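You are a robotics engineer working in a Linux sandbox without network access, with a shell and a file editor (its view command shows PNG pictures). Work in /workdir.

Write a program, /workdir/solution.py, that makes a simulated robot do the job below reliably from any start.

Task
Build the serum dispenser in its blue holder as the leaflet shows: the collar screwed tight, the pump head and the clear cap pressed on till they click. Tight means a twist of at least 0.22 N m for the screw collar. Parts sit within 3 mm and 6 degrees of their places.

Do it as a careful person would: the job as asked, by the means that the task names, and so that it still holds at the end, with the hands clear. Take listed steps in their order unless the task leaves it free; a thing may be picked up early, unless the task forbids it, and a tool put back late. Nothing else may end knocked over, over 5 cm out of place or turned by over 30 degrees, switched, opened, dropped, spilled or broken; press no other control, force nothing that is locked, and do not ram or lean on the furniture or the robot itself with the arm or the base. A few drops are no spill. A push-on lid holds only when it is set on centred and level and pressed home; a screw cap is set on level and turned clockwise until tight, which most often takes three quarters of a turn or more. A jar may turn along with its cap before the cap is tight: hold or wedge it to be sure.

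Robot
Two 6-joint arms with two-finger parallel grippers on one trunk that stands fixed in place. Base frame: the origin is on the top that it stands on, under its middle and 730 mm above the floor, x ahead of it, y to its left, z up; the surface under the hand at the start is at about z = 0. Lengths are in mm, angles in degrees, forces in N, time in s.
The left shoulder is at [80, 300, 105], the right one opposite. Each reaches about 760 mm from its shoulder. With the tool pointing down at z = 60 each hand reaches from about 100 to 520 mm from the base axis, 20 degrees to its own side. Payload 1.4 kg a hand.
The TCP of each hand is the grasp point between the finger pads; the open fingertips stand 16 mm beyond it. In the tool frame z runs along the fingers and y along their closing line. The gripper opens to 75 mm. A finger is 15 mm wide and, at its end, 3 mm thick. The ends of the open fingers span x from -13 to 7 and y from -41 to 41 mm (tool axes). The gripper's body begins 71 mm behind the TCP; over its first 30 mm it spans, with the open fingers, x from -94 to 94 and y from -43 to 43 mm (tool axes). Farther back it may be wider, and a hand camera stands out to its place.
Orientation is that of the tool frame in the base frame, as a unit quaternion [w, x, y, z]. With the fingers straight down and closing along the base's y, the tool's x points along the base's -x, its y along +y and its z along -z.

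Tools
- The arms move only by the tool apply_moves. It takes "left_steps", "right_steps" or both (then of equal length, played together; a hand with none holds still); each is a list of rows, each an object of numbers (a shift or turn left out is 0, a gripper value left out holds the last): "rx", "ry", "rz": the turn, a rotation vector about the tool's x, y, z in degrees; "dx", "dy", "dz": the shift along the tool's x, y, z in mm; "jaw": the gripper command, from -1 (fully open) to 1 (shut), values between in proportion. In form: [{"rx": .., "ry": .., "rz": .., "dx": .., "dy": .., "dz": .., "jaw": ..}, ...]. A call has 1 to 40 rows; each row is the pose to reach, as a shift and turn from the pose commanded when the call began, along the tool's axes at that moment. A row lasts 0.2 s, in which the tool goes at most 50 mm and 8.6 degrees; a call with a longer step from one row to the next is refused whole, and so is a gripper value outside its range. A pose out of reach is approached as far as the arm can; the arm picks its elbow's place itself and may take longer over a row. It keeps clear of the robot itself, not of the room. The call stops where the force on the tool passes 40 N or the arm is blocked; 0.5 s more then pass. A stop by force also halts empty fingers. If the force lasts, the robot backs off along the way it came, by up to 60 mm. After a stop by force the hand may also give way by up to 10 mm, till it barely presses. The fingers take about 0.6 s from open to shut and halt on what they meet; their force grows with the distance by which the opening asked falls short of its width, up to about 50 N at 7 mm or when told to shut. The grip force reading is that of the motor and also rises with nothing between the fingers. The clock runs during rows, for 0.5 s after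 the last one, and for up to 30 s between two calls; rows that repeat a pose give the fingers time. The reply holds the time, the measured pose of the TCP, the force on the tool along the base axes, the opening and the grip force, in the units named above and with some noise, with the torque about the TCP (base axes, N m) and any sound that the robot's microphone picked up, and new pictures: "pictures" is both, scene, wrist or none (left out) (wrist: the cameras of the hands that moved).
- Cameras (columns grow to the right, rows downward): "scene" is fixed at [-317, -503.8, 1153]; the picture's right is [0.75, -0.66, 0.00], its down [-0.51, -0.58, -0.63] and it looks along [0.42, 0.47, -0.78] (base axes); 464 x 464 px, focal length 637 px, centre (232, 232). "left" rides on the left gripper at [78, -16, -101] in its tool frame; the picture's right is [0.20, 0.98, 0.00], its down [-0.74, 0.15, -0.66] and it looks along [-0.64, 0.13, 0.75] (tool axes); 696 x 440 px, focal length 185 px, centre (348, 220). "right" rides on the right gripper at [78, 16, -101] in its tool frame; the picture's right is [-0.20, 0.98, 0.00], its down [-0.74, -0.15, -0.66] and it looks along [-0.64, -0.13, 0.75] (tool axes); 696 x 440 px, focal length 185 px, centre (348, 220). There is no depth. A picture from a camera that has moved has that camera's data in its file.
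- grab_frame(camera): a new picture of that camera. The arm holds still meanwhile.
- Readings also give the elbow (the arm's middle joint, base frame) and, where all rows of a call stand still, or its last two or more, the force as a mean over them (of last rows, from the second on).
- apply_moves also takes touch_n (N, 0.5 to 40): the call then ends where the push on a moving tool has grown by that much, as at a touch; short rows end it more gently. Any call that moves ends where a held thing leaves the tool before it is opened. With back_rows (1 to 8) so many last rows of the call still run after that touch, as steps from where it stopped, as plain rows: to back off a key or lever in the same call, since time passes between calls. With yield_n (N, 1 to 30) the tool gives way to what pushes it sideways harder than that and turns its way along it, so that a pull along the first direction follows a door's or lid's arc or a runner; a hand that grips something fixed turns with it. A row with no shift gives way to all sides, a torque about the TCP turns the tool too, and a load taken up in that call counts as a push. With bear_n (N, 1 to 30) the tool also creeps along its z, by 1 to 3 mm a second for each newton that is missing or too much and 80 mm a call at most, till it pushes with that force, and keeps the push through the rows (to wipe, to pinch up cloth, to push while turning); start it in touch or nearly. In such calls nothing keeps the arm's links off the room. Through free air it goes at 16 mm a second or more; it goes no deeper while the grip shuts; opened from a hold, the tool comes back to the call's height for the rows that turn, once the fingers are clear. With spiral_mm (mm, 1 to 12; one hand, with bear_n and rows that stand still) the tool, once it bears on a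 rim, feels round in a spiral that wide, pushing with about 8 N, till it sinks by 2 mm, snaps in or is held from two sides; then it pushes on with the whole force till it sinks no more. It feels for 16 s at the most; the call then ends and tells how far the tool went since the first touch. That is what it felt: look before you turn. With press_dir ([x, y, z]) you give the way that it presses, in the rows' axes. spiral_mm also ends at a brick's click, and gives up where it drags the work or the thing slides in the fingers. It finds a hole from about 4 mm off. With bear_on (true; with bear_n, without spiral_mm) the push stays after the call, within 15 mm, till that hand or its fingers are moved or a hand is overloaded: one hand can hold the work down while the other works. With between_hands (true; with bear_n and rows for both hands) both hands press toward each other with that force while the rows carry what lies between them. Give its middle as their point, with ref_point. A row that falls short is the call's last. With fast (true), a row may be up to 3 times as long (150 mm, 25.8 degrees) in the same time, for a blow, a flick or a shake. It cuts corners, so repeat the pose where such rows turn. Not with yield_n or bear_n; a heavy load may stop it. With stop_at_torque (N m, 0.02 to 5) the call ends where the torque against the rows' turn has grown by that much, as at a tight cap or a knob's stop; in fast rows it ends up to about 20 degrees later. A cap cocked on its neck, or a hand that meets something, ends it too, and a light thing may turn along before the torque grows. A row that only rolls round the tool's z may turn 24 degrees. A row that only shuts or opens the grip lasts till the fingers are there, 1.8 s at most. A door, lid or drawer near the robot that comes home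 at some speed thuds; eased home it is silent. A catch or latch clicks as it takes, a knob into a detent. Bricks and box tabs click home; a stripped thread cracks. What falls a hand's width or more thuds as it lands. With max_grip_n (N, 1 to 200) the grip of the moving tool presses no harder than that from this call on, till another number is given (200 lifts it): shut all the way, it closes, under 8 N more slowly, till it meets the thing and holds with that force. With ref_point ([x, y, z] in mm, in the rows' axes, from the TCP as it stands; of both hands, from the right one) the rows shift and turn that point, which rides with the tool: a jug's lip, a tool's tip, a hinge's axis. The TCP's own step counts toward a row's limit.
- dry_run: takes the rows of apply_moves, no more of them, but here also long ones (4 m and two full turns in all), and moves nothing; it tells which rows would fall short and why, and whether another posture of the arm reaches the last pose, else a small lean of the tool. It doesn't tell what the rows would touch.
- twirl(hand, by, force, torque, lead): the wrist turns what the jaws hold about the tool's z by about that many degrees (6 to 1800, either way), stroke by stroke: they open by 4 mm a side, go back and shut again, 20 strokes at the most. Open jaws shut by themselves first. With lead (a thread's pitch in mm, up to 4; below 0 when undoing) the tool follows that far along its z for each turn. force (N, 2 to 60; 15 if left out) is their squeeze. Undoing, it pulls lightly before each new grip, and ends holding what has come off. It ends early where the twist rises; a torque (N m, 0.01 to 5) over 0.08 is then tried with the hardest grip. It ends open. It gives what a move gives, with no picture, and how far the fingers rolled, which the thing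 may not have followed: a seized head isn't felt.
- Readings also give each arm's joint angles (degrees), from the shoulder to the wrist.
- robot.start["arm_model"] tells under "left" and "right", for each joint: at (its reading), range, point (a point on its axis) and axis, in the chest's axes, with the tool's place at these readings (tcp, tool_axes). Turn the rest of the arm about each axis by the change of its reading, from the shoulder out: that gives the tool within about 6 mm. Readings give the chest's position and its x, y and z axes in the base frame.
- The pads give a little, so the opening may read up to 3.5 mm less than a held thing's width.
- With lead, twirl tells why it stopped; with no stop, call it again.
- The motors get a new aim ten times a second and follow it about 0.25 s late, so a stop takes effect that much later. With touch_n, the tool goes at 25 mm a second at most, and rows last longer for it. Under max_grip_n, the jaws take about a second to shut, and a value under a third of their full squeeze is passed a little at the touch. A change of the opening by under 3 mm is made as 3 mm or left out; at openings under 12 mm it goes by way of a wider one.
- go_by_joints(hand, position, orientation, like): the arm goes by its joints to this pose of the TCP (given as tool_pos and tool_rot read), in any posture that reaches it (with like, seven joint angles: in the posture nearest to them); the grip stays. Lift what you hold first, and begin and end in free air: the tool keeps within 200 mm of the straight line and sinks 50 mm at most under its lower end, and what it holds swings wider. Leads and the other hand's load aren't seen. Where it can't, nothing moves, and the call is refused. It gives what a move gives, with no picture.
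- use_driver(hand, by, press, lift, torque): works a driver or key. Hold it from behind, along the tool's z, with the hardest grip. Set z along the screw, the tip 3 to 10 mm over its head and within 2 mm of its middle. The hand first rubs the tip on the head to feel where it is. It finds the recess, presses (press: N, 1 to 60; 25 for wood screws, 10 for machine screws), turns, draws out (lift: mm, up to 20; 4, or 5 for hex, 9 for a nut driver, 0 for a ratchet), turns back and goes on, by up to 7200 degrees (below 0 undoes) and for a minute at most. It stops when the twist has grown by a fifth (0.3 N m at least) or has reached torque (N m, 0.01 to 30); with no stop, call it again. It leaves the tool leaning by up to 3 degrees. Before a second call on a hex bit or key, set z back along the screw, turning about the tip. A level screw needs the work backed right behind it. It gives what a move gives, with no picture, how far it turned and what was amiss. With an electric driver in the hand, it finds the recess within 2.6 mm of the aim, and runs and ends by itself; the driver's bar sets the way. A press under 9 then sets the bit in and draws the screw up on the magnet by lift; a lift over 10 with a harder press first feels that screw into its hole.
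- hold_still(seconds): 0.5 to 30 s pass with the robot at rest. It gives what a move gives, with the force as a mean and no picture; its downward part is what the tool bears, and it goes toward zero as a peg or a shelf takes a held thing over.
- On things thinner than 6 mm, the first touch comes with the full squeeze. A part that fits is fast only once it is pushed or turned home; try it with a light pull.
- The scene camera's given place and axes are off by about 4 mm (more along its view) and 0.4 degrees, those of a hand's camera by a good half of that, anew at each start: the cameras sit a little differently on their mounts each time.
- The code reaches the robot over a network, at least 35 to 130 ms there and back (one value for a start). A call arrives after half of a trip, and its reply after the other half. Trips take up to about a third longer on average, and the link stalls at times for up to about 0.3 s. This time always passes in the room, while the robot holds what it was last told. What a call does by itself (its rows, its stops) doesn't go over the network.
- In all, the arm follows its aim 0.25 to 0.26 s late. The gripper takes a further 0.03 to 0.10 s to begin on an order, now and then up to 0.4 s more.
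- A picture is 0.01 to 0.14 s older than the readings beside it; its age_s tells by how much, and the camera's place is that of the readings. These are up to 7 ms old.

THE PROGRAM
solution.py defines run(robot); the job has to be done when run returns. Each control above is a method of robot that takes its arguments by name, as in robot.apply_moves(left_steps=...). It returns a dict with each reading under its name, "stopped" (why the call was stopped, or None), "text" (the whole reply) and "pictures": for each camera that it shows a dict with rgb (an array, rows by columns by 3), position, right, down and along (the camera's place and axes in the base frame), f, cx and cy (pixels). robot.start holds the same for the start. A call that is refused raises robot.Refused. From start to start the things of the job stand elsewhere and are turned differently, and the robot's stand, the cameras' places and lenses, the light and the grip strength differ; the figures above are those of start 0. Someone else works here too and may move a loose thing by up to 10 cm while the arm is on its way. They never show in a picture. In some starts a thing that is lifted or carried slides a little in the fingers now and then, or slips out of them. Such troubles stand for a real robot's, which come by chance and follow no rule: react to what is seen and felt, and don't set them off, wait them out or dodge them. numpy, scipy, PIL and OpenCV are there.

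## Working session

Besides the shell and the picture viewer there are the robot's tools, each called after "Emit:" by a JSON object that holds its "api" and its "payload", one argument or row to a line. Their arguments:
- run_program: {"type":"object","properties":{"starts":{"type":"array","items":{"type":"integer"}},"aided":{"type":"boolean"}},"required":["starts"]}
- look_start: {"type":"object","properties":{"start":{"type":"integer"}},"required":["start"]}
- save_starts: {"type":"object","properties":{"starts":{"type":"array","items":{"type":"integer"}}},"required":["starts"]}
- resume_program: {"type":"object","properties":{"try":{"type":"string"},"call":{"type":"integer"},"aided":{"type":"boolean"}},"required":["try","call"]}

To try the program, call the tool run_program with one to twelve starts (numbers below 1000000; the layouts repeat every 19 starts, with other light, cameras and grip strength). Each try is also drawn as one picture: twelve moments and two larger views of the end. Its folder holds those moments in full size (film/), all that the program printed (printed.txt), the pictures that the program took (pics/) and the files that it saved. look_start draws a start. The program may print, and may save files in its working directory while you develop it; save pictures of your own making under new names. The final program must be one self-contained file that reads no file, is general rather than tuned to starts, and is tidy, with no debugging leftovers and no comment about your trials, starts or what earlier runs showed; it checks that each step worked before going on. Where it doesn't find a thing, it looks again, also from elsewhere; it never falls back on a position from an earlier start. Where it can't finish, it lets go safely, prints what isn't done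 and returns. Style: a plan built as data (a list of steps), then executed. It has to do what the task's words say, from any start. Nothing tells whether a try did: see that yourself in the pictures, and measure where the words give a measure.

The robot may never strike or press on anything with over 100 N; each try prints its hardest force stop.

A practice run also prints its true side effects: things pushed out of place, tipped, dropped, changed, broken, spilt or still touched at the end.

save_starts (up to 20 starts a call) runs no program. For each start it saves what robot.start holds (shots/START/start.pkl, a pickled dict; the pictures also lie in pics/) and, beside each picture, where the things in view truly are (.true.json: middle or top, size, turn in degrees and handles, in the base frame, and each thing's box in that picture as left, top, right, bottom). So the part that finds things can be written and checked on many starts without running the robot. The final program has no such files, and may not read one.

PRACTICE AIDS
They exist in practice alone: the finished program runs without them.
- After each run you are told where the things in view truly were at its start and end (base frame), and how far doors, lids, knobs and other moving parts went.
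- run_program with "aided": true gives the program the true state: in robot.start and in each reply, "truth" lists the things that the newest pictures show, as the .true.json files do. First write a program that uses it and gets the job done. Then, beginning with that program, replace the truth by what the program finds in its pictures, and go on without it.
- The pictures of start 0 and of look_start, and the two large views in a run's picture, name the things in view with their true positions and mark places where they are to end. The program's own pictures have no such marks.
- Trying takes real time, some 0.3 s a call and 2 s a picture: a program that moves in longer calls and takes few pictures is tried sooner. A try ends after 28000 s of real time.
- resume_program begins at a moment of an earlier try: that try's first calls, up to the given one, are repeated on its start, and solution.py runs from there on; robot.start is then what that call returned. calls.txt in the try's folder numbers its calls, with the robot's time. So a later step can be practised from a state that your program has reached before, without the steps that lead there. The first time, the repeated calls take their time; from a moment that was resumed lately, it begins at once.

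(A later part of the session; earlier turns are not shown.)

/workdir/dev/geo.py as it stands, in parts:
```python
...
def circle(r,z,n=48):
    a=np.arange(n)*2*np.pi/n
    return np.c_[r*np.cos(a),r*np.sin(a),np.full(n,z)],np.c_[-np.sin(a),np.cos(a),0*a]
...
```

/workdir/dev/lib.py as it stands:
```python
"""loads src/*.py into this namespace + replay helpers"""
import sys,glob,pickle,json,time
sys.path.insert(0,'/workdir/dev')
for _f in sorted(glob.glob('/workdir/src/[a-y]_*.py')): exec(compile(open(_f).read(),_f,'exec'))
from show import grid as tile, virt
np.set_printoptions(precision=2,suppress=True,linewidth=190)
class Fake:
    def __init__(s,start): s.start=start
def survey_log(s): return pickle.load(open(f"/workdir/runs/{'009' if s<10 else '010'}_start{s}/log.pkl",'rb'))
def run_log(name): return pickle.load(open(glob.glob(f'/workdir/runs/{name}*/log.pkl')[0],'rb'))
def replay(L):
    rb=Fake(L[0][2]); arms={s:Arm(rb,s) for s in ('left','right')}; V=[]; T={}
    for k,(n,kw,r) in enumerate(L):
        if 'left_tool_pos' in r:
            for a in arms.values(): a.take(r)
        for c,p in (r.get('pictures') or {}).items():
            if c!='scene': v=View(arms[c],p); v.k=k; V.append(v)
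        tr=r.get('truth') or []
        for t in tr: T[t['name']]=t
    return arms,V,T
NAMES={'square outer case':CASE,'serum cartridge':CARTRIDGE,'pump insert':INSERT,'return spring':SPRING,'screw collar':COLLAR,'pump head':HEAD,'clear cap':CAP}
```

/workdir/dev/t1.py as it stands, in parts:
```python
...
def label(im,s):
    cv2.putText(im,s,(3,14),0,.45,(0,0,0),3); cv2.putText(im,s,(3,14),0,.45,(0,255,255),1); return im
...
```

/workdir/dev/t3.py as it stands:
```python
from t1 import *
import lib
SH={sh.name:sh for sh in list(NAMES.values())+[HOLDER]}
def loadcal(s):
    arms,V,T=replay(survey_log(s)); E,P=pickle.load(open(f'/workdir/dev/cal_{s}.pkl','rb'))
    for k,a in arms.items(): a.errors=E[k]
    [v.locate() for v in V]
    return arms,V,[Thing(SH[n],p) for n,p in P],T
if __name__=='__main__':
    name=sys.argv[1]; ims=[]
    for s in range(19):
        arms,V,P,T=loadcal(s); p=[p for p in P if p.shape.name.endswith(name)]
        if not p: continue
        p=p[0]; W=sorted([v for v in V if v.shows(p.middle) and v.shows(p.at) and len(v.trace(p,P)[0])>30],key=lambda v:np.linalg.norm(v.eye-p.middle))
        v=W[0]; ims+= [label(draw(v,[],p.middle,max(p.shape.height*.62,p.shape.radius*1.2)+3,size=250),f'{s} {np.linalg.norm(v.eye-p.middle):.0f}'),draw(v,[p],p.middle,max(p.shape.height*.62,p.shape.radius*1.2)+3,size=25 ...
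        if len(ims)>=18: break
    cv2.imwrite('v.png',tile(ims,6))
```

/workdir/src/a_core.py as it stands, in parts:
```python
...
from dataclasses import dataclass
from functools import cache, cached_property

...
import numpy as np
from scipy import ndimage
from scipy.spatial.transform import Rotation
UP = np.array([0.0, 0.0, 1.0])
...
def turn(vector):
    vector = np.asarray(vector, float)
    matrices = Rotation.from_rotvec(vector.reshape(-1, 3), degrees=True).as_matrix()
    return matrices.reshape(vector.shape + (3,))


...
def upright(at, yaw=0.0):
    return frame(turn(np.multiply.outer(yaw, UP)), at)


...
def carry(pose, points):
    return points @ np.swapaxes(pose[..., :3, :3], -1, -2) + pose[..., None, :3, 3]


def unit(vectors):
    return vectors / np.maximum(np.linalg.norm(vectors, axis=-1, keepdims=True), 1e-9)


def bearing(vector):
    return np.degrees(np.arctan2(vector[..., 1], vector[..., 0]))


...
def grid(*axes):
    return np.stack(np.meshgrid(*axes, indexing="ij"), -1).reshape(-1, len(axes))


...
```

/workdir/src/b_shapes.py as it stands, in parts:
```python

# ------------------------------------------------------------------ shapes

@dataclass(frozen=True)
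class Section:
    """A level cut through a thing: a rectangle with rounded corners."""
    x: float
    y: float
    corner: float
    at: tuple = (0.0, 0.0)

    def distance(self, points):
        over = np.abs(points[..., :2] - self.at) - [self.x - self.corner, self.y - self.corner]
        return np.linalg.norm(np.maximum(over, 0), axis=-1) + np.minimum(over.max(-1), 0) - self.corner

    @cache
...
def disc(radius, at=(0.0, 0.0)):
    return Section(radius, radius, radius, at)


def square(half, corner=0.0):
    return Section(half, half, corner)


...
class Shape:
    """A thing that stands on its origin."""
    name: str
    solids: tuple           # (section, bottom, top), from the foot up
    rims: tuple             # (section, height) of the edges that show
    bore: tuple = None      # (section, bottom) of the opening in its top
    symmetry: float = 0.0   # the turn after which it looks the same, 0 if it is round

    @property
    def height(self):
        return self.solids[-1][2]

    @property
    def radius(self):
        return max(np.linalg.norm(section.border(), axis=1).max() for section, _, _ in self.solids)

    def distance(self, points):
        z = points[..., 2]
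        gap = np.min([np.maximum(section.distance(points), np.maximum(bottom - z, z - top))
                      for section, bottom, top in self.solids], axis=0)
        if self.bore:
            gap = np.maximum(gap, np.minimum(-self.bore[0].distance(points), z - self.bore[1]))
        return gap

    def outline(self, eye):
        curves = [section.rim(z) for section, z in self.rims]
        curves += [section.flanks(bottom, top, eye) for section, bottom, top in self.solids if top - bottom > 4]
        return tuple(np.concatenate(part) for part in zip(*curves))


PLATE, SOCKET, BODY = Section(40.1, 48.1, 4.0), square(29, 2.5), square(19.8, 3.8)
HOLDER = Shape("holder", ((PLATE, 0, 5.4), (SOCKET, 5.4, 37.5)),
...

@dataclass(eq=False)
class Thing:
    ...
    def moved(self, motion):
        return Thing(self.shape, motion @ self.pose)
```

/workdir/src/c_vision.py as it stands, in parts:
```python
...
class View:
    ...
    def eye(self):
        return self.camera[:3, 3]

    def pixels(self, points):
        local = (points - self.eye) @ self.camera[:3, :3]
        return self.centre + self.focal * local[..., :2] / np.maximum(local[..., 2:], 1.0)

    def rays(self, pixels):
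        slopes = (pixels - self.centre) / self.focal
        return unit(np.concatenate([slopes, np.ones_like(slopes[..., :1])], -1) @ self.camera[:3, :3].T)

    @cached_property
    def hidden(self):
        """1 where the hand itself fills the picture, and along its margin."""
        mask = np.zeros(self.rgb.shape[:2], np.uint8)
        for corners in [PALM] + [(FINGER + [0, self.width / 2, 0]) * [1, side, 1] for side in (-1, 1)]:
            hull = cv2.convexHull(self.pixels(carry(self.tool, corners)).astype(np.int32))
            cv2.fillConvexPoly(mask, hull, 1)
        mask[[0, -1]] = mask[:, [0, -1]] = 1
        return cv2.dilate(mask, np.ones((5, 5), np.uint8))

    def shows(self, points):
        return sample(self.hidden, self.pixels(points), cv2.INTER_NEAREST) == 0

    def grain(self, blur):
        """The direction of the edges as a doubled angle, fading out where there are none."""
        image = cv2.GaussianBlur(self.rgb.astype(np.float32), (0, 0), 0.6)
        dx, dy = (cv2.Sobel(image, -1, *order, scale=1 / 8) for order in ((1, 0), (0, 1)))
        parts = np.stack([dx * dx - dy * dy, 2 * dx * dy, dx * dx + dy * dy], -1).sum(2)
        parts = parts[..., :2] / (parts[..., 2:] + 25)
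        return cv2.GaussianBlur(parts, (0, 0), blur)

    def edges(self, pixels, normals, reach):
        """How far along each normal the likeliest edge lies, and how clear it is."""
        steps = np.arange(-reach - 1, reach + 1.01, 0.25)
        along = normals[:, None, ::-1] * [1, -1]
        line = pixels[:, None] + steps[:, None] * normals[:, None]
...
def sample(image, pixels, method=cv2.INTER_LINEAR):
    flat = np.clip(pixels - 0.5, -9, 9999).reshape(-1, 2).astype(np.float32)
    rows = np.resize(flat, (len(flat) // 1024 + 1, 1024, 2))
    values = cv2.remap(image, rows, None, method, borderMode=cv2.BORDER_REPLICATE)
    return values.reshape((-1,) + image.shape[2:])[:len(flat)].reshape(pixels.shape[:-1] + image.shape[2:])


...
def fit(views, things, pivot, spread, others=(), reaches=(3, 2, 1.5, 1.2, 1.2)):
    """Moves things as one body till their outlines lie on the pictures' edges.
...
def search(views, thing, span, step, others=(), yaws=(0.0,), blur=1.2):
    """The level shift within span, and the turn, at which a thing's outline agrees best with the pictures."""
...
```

```bash
cd /workdir; python3 - <<'E'
p='src/b_shapes.py'; s=open(p).read()
a=s.index('@dataclass(frozen=True)\nclass Shape'); b=s.index('    @property\n    def height')
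s=s[:a]+'''@dataclass(frozen=True)
class Shape:
    """A thing that stands on its origin."""
    name: str
    solids: tuple           # (section, bottom, top), from the foot up
    rims: tuple             # (section, height) of the edges that show
    patches: tuple          # (radius, height) of the rings where its tone shows
    tone: tuple             # the ranges of its brightness, red, blue and roughness against the table's
    bore: tuple = None      # (section, bottom) of the opening in its top
    symmetry: float = 0.0   # the turn after which it looks the same, 0 if it is round

'''+s[b:]
a=s.index('PLATE, SOCKET'); b=s.index('@dataclass(eq=False)')
s=s[:a]+'''ANY = (-9.0, 9.0)
PLATE, SOCKET, BODY = Section(40.1, 48.1, 4.0), square(29, 2.5), square(19.8, 3.8)
HOLDER = Shape("holder",
               solids=((PLATE, 0, 5.4), (SOCKET, 5.4, 37.5)),
               rims=((PLATE, 0.5), (PLATE, 5.4), (SOCKET, 37.5), (square(23), 38),
                     *((disc(4, (x, y)), 6.8) for x in (-31.1, 31.1) for y in (-39.1, 39.1))),
               patches=((27, 37.5), (33, 30), (38, 5)), tone=(ANY, (-0.65, -0.12), (0.25, 0.7), ANY),
               bore=(square(23), 6), symmetry=180)
CASE = Shape("case",
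             solids=((BODY, 0, 71.8), (disc(18.1), 71.8, 82)),
             rims=((BODY, 0.2), (BODY, 71.8), (disc(17.7), 81.8), (disc(16.1), 82)),
             patches=((20, 12), (20, 30), (20, 66)), tone=(ANY, (0.12, 0.5), (0.2, 0.7), ANY),
             bore=(disc(16.1), 3), symmetry=90)
CARTRIDGE = Shape("cartridge",
                  solids=((disc(14.95), 0, 88),),
                  rims=((disc(14.95), 0.9), (disc(15), 72), (disc(15), 88), (disc(8.05), 87.2)),
                  patches=((15, 15), (15, 38), (15, 60)), tone=(ANY, (0.2, 0.42), (0, 0.15), ANY),
                  bore=(disc(9), 70))
INSERT = Shape("pump insert",
               solids=((disc(7.7), 0, 14), (disc(14.5), 14, 15.5), (disc(9), 15.5, 25.3), (disc(2.85), 25.3, 45.5)),
               rims=((disc(7.7), 0.7), (disc(14.5), 14), (disc(14.6), 15.5), (disc(8.9), 25.3),
                     (disc(2.85), 26.3), (disc(2.85), 45)),
               patches=((11.5, 15.5), (6, 25)), tone=((0.08, 0.8), (-0.03, 0.05), (-0.08, 0), ANY))
COLLAR = Shape("collar",
               solids=((disc(20.7), 0, 24), (disc(17.5), 24, 30.7)),
               rims=((disc(20.7), 0.8), (disc(20.6), 24), (disc(17.5), 30.7), (disc(9.25), 30.7)),
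               patches=((20.7, 6), (20.7, 16), (14, 31)), tone=(ANY, (0.1, 0.3), (-0.8, -0.25), ANY),
               bore=(disc(9.25), 0))
SPRING = Shape("spring",
               solids=((disc(5.8), 0, 12),),
               rims=((disc(5.9), 0), (disc(6), 12), (disc(3.2), 12)),
               patches=((5, 12), (6, 8), (0, 12)), tone=(ANY, (-0.05, 0.06), (-0.1, 0.03), (0.07, 0.8)),
               bore=(disc(3.2), 0))
HEAD = Shape("pump head",
             solids=((disc(10.8), 0, 23.3), (disc(9.5), 23.3, 25)),
             rims=((disc(10.8), 0.3), (disc(10.9), 23.3), (disc(2.65), 25.2)),
             patches=((11, 7), (11, 17), (7, 25)), tone=((-2.5, -0.5), (-0.07, 0.08), (-0.07, 0.07), ANY))
CAP = Shape("cap",
            solids=((disc(19.9), 0, 42),),
            rims=((disc(20.2), -0.1), (disc(20.2), 2.4), (disc(19.1), 42)),
            patches=((20, 12), (20, 22), (20, 32)), tone=((-0.5, 0.05), (0.025, 0.11), (0.02, 0.11), ANY))


'''+s[b:]
open(p,'w').write(s)

p='src/c_vision.py'; s=open(p).read()
s=s.replace('''    def grain(self, blur):''','''    @cached_property
    def tones(self):
        """Brightness, red, blue and roughness of each pixel, against those of the table."""
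        logs = np.log(cv2.GaussianBlur(self.rgb, (0, 0), 0.7).astype(np.float32) + 12)
        light, hue = logs.mean(2), logs[..., ::2] - logs[..., 1:2]
        ground = grid(np.arange(0, 450, 10.0), self.eye[1] + np.arange(-400, 400, 10.0), [0.0])
        greys = sample(hue, self.pixels(ground[self.shows(ground)]))
        greys = np.r_[greys[np.linalg.norm(greys, axis=1) < 0.2], np.zeros((10, 2))]
        around = np.log(cv2.medianBlur(self.rgb.mean(2).astype(np.uint8), 61).astype(np.float32) + 12)
        rough = np.sqrt(cv2.GaussianBlur((light - cv2.GaussianBlur(light, (0, 0), 2)) ** 2, (0, 0), 1.2))
        return np.dstack([light - around, hue - np.median(greys, axis=0), rough]).astype(np.float16)

    def likeness(self, shape):
        """From 0 to 1 for each pixel: how well it has the shape's tone."""
        low, high = np.float32(shape.tone).T
        return np.exp2(-np.square(np.square(np.square((2 * self.tones - low - high) / (high - low)))).sum(2))

    def grain(self, blur):''')
s+='''

def tone_scores(views, shape, spots):
    """For each spot on the table, how much the pictures show the shape's tone there and not beside it."""
    inside = [(r * np.cos(a), r * np.sin(a), z) for r, z in shape.patches for a in (-0.8, 0, 0.8)]
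    wide, gap = shape.radius, 4 + shape.radius / 5
    beside = [(0, side * (wide + gap), shape.height * z) for side in (-1, 1) for z in (0.25, 0.75)]
    beside += [(wide + gap, 0, 0), (-wide - gap, 0, shape.height)]
    total, weight = np.zeros(len(spots)), np.full(len(spots), 0.3)
    for view in views:
        seen = np.flatnonzero(view.shows(spots + UP * shape.height / 2))
        away = view.eye - spots[seen]
        points = carry(upright(spots[seen], bearing(away)), np.array(inside + beside))
        likeness, shown = sample(view.likeness(shape), view.pixels(points)), view.shows(points)
        trust = shown.mean(1) ** 2 * np.minimum(1, (250 / np.linalg.norm(away, axis=1)) ** 2)
        total[seen] += trust * (likeness[:, :len(inside)].mean(1) - likeness[:, len(inside):].mean(1))
        weight[seen] += trust
    return total / weight


def best_spots(scores, spots, apart, count):
    scores = scores.copy()
    for _ in range(count):
        best = scores.argmax()
        if scores[best] < 0.1:
            break
        yield spots[best], scores[best]
        scores[np.linalg.norm(spots - spots[best], axis=1) < apart] = 0


def closest(views, thing, count):
    shown = [view for view in views if view.shows(thing.middle) and np.linalg.norm(view.eye - thing.at) < 480]
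    return sorted(shown, key=lambda view: np.linalg.norm(view.eye - thing.at))[:count]


def find(views, shape, spots, others=()):
    """The likeliest upright things of that shape on the spots: (score, thing), best first."""
    found = []
    for spot, tone in best_spots(tone_scores(views, shape, spots), spots, shape.radius + 5, 4):
        thing = Thing(shape, upright(spot))
        near = closest(views, thing, 6)
        thing = search(near, thing, 6, 1.5, others, np.arange(0, shape.symmetry or 1, 7.5))[1]
        seen = fit(near, [thing], thing.pose, [0, 0, 5 if shape.symmetry else 0, 3, 3, 0], others)
        thing = thing.moved(seen.motion)
        found.append((tone * search(near, thing, 0, 1, others, blur=0.5)[0], thing, tone, seen.match))
    return sorted(found, key=lambda entry: -entry[0])
'''
open(p,'w').write(s)
E
cd dev; cat > t8.py <<'E'
from t3 import *
for s in map(int,sys.argv[1:]):
    arms,V,P,T=loadcal(s); H=P[-1]; t0=time.time()
    spots=H.at+grid(np.arange(-380,381,3.),np.arange(-380,381,3.),[0]); spots=spots[(np.linalg.norm(spots-H.at,axis=1)<380)&(spots[:,0]>20)]
    known=[H]; out=f'{s:2d}'
    for sh in (CASE,CARTRIDGE,COLLAR,HEAD,CAP,INSERT,SPRING):
        free=np.all([np.linalg.norm(spots-k.at,axis=1)>k.shape.radius for k in known],axis=0)
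        F=find(V,sh,spots[free],known); p=[p for p in P if p.shape is sh][0]
        good=[f for f in F if np.linalg.norm(f[1].at-p.at)<3]; bad=[f for f in F if np.linalg.norm(f[1].at-p.at)>=3]
        f=lambda F:(f'{F[0][0]:.2f}/{F[0][2]:.2f}/{F[0][3]:.2f}'.replace('0.','') if F else '--------')
        out+=f' | {sh.name[-4:]} {f(good)} {f(bad)}'; known.append(F[0][1])
    print(out,round(time.time()-t0))
E
export OMP_NUM_THREADS=1 OPENBLAS_NUM_THREADS=1; (python3 t8.py 0 1 2 3 4 5 6 7 8 > a.txt &  python3 t8.py 9 10 11 12 13 14 15 16 17 18 > b.txt; wait); cat a.txt b.txt
```

```text
 0 | case 60/86/71 02/22/24 | idge 71/89/79 01/19/17 | llar 63/84/83 03/24/28 | head 58/76/84 08/52/38 | cap 44/81/69 01/14/23 | sert 49/76/78 08/54/34 | ring 36/61/87 09/46/48 29
 1 | case 70/92/72 02/19/23 | idge 77/97/79 02/31/22 | llar 61/81/74 03/19/22 | head 65/77/90 08/49/31 | cap 25/43/64 00/11/13 | sert 56/86/76 05/40/25 | ring 20/48/77 08/41/42 30
 2 | case 61/82/61 01/15/15 | idge 66/84/61 01/17/13 | llar 59/77/73 01/14/16 | head 54/77/76 07/48/32 | cap 36/71/66 01/12/21 | sert 27/51/61 08/53/25 | ring 21/43/57 05/44/55 29
 3 | case 65/84/77 01/21/10 | idge 67/95/74 02/32/17 | llar 56/73/79 03/23/21 | head 53/69/81 09/54/32 | cap 36/66/63 03/22/19 | sert 30/51/81 07/49/23 | ring 30/62/72 07/45/40 28
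 4 | case 65/87/60 02/20/21 | idge 74/96/72 03/24/18 | llar 50/65/60 03/21/29 | head 62/79/72 09/49/39 | cap 36/65/65 01/13/16 | sert 40/65/71 07/41/32 | ring 24/52/74 06/38/55 27
 5 | case 63/81/75 01/32/12 | idge 71/91/84 02/24/14 | llar 55/72/78 03/22/27 | head 66/86/88 08/54/35 | cap 36/72/66 01/19/18 | sert 57/85/76 06/42/33 | ring 36/65/78 07/48/58 27
 6 | case 68/92/76 01/15/28 | idge 69/91/76 04/32/29 | llar 61/79/82 04/25/27 | head 60/78/82 08/49/40 | cap 32/61/73 00/11/17 | sert 62/88/75 07/48/37 | ring 37/65/79 03/51/36 27
 7 | case 68/91/63 03/19/23 | idge 78/95/81 01/22/13 | llar 57/82/79 05/29/22 | head 55/73/87 07/44/42 | cap 31/65/67 02/23/17 | sert 60/89/80 09/56/35 | ring 31/58/73 08/48/46 27
 8 | case 66/85/73 03/32/29 | idge 67/86/72 09/48/31 | llar 56/81/80 05/25/23 | head 58/77/70 08/54/46 | cap 30/62/69 02/29/16 | sert 32/52/69 06/38/38 | ring 37/66/82 09/38/30 25
 9 | case 68/90/68 02/20/16 | idge 78/96/80 02/25/15 | llar 60/83/75 03/25/22 | head 60/74/88 09/46/36 | cap 36/68/65 01/12/11 | sert 51/78/79 07/45/28 | ring 22/61/67 07/46/48 29
10 | case 66/92/65 02/35/23 | idge 71/91/78 04/39/21 | llar 54/75/76 04/25/28 | head 56/76/71 07/45/42 | cap 36/78/55 01/25/20 | sert 35/59/69 02/32/15 | ring 27/50/75 03/39/32 28
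11 | case 52/78/55 02/30/13 | idge 70/91/85 04/31/36 | llar 64/88/77 04/23/32 | head 64/84/81 11/62/41 | cap 56/88/72 04/31/34 | sert 40/71/77 07/54/34 | ring 30/65/78 10/49/50 21
12 | case 58/79/68 02/25/17 | idge 73/96/75 02/26/17 | llar 60/78/76 03/20/25 | head 58/78/84 08/51/34 | cap 32/54/58 01/22/10 | sert 43/74/74 09/49/27 | ring 31/67/70 07/45/56 26
13 | case 65/88/67 03/41/13 | idge 73/92/86 03/30/16 | llar 61/79/79 04/25/24 | head 60/76/87 09/55/30 | cap 37/74/63 02/12/24 | sert 39/67/75 08/49/28 | ring 26/43/80 07/44/41 27
14 | case 58/86/48 02/20/14 | idge 71/93/61 02/19/18 | llar 61/80/67 03/22/17 | head 52/69/63 07/51/29 | cap 38/85/58 00/11/12 | sert 40/74/65 08/53/22 | ring 34/65/66 07/47/47 27
15 | case 62/84/64 03/19/16 | idge 77/93/87 03/29/22 | llar 50/66/75 04/23/22 | head 60/80/89 07/43/42 | cap 34/63/64 00/12/10 | sert 57/88/80 12/66/37 | ring 31/60/84 10/47/49 28
16 | case 52/78/66 03/44/21 | idge 75/95/83 02/21/23 | llar 55/79/79 05/30/24 | head 57/73/82 07/48/38 | cap 29/59/64 01/13/18 | sert 47/80/79 10/62/32 | ring 41/66/78 06/49/49 26
17 | case 56/80/78 07/35/29 | idge 67/87/80 01/22/18 | llar 58/75/74 02/21/18 | head 59/72/84 07/48/34 | cap 41/74/73 01/18/23 | sert 40/68/80 05/41/25 | ring 35/67/78 08/46/53 24
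18 | case 64/86/79 03/36/20 | idge 72/93/90 09/43/30 | llar 62/81/79 05/28/16 | head 53/69/94 10/52/30 | cap 50/83/71 01/23/13 | sert 58/87/80 13/68/36 | ring 38/66/83 11/49/30 19
```

```bash
cd /workdir; cat >> src/c_vision.py <<'E'


def point_cloud(views):
    """Points on whatever has a pattern, each met by rays from several pictures."""
    sift, marks, points = cv2.SIFT_create(1200, 3, 0.015), [], [np.zeros((0, 3))]
    for view in views:
        keys, looks = sift.detectAndCompute(cv2.cvtColor(view.rgb, cv2.COLOR_RGB2GRAY), 1 - view.hidden)
        if len(keys) > 10:
            rays = view.rays(np.array([key.pt for key in keys]) + 0.25)
            marks.append((view.eye, rays, np.sqrt(looks / looks.sum(1, keepdims=True))))
    for (eye, rays, looks), (eye2, rays2, looks2) in combinations(marks, 2):
        base = eye2 - eye
        alike = looks @ looks2.T * (np.abs(unit(np.cross(rays, base)) @ rays2.T) < 0.005)
        best = alike.argmax(1)
        first, second = np.sort(alike, 1)[:, :-3:-1].T
        normal = np.cross(rays, rays2[best])
        depths = [(np.cross(base, ray) * normal).sum(1) / ((normal ** 2).sum(1) + 1e-9) for ray in (rays2[best], rays)]
        good = (first > 0.87) & (1 - first < 0.6 * (1 - second)) & (np.linalg.norm(normal, axis=1) > 0.12)
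        good &= (np.min(depths, 0) > 80) & (np.max(depths, 0) < 650)
        points.append((eye + rays * depths[0][:, None])[good])
    points = np.concatenate(points)
    return points[cKDTree(points).query_ball_point(points, 5, return_length=True) >= 3]
E
sed -i 's/^from functools import cache, cached_property/from functools import cache, cached_property\nfrom itertools import combinations/; s/^from scipy import ndimage/from scipy.spatial import cKDTree/' src/a_core.py
cd dev; cat > t9.py <<'E'
from t3 import *
ims=[]
for s in map(int,sys.argv[1:]):
    arms,V,P,T=loadcal(s); t0=time.time(); C=point_cloud(V); H=P[-1]; pickle.dump(C,open(f'cloud_{s}.pkl','wb'))
    im=np.full((400,520,3),255,np.uint8); f=lambda p:(int(260-(p[1]-H.at[1])/2),int(370-p[0]/2))
    for c in C[np.argsort(C[:,2])]:
        if c[2]>-20: cv2.circle(im,f(c),1,(200,200,200) if c[2]<12 else tuple(map(int,cv2.applyColorMap(np.uint8([[min(255,c[2])]]),cv2.COLORMAP_JET)[0,0])),-1)
    for p in P: cv2.circle(im,f(p.at),int(p.shape.radius/2),(0,0,0),1)
    t=T['serum dispenser leaflet']; R=turn(UP*t['yaw']); c=np.array(t['centre'])
    cv2.polylines(im,[np.array([f(c+R@[a*210,b*96.5,0]) for a,b in((1,1),(1,-1),(-1,-1),(-1,1))])],True,(0,150,0))
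    ims.append(label(im,f'{s} n{len(C)} {time.time()-t0:.1f}s'))
cv2.imwrite('v.png',tile(ims,3))
E
python3 t9.py 0 1 3 4 9 11 12 14 18
```

```text
(no output)
```

View /workdir/dev/v.png

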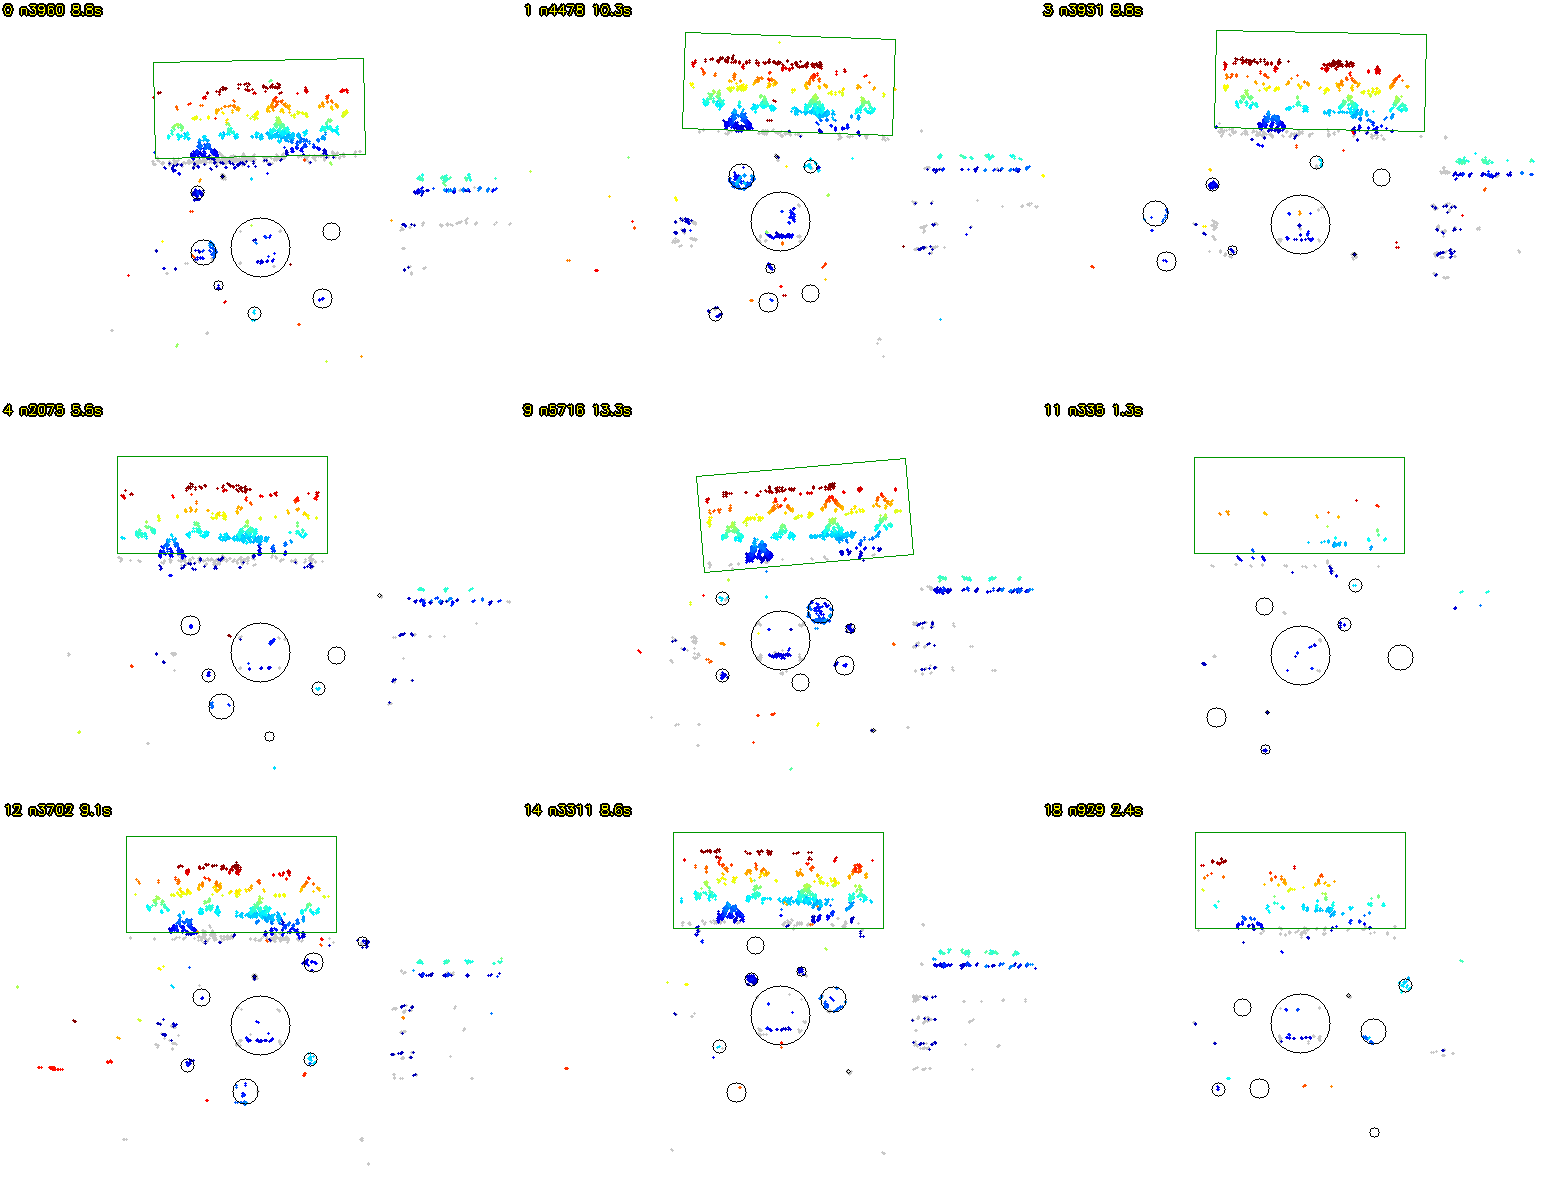

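```bash
cd /workdir; python3 - <<'E'
p='src/c_vision.py'; s=open(p).read()
a=s.index('def point_cloud')
s=s[:a]+'''def point_cloud(views):
    """Points on whatever has a pattern, each met by rays from several pictures."""
    sift, marks, points = cv2.SIFT_create(1000, 3, 0.015), [], [np.zeros((0, 3))]
    for view in views:
        keys, looks = sift.detectAndCompute(cv2.cvtColor(view.rgb, cv2.COLOR_RGB2GRAY), 1 - view.hidden)
        if len(keys) > 10:
            rays = view.rays(np.array([key.pt for key in keys]) + 0.25).astype(np.float32)
            marks.append((view.eye.astype(np.float32), rays, np.sqrt(looks / looks.sum(1, keepdims=True))))
    for (eye, rays, looks), (eye2, rays2, looks2) in combinations(marks, 2):
        base = eye2 - eye
        alike = looks @ looks2.T * (np.abs(unit(np.cross(rays, base)) @ rays2.T) < 0.005)
        best, first = alike.argmax(1), alike.max(1)
        alike[np.arange(len(best)), best] = 0
        normal = np.cross(rays, rays2[best])
        depths = [(np.cross(base, ray) * normal).sum(1) / ((normal ** 2).sum(1) + 1e-9) for ray in (rays2[best], rays)]
        good = (first > 0.87) & (1 - first < 0.6 * (1 - alike.max(1))) & (np.linalg.norm(normal, axis=1) > 0.12)
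        good &= (np.min(depths, 0) > 140) & (np.max(depths, 0) < 650)
        met = (eye + rays * depths[0][:, None])[good]
        points.append(np.delete(met, cKDTree(met).query_pairs(8, output_type="ndarray")[:, 1], axis=0))
    points = np.concatenate(points)
    return points[cKDTree(points).query_ball_point(points, 4, return_length=True) >= 3]


def leaning_board(points):
    """Points all over the largest leaning face in the cloud, blank parts included."""
    points = points[(points[:, 2] > 25) & (points[:, 2] < 300)]
    normals = turn(np.outer(np.arange(-60, 61, 1.5), UP))[:, None] @ turn(np.outer(np.arange(10, 40, 1.5), [0, 1, 0]))
    normals = normals[..., 0].reshape(-1, 3)
    counts = np.array([np.histogram(points @ normal, np.arange(-200, 900, 6))[0] for normal in normals])
    if counts.max() < 20:
        return np.zeros((0, 3))
    which, layer = np.unravel_index(counts.argmax(), counts.shape)
    normal, depth = normals[which], -197 + 6 * layer
    across = unit(np.cross(UP, normal))
    upward = np.cross(normal, across)
    ends = np.percentile(points[np.abs(points @ normal - depth) < 5] @ across, [1, 99])
    face = grid(np.arange(ends[0] - 50, ends[1] + 50, 8), np.arange(-600, 900, 8)) @ [across, upward]
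    face += (depth - 4) * normal
    return face[(face[:, 2] > 0) & (face[:, 2] < 280)]
'''
open(p,'w').write(s)
p='dev/t9.py'; s=open(p).read()
s=s.replace("    for c in C[np","    for c in leaning_board(C): cv2.circle(im,f(c),0,(255,0,255),-1)\n    for c in C[np")
open(p,'w').write(s)
E
cd dev; python3 t9.py 0 1 3 4 9 11 12 14 18
```

```text
(no output)
```

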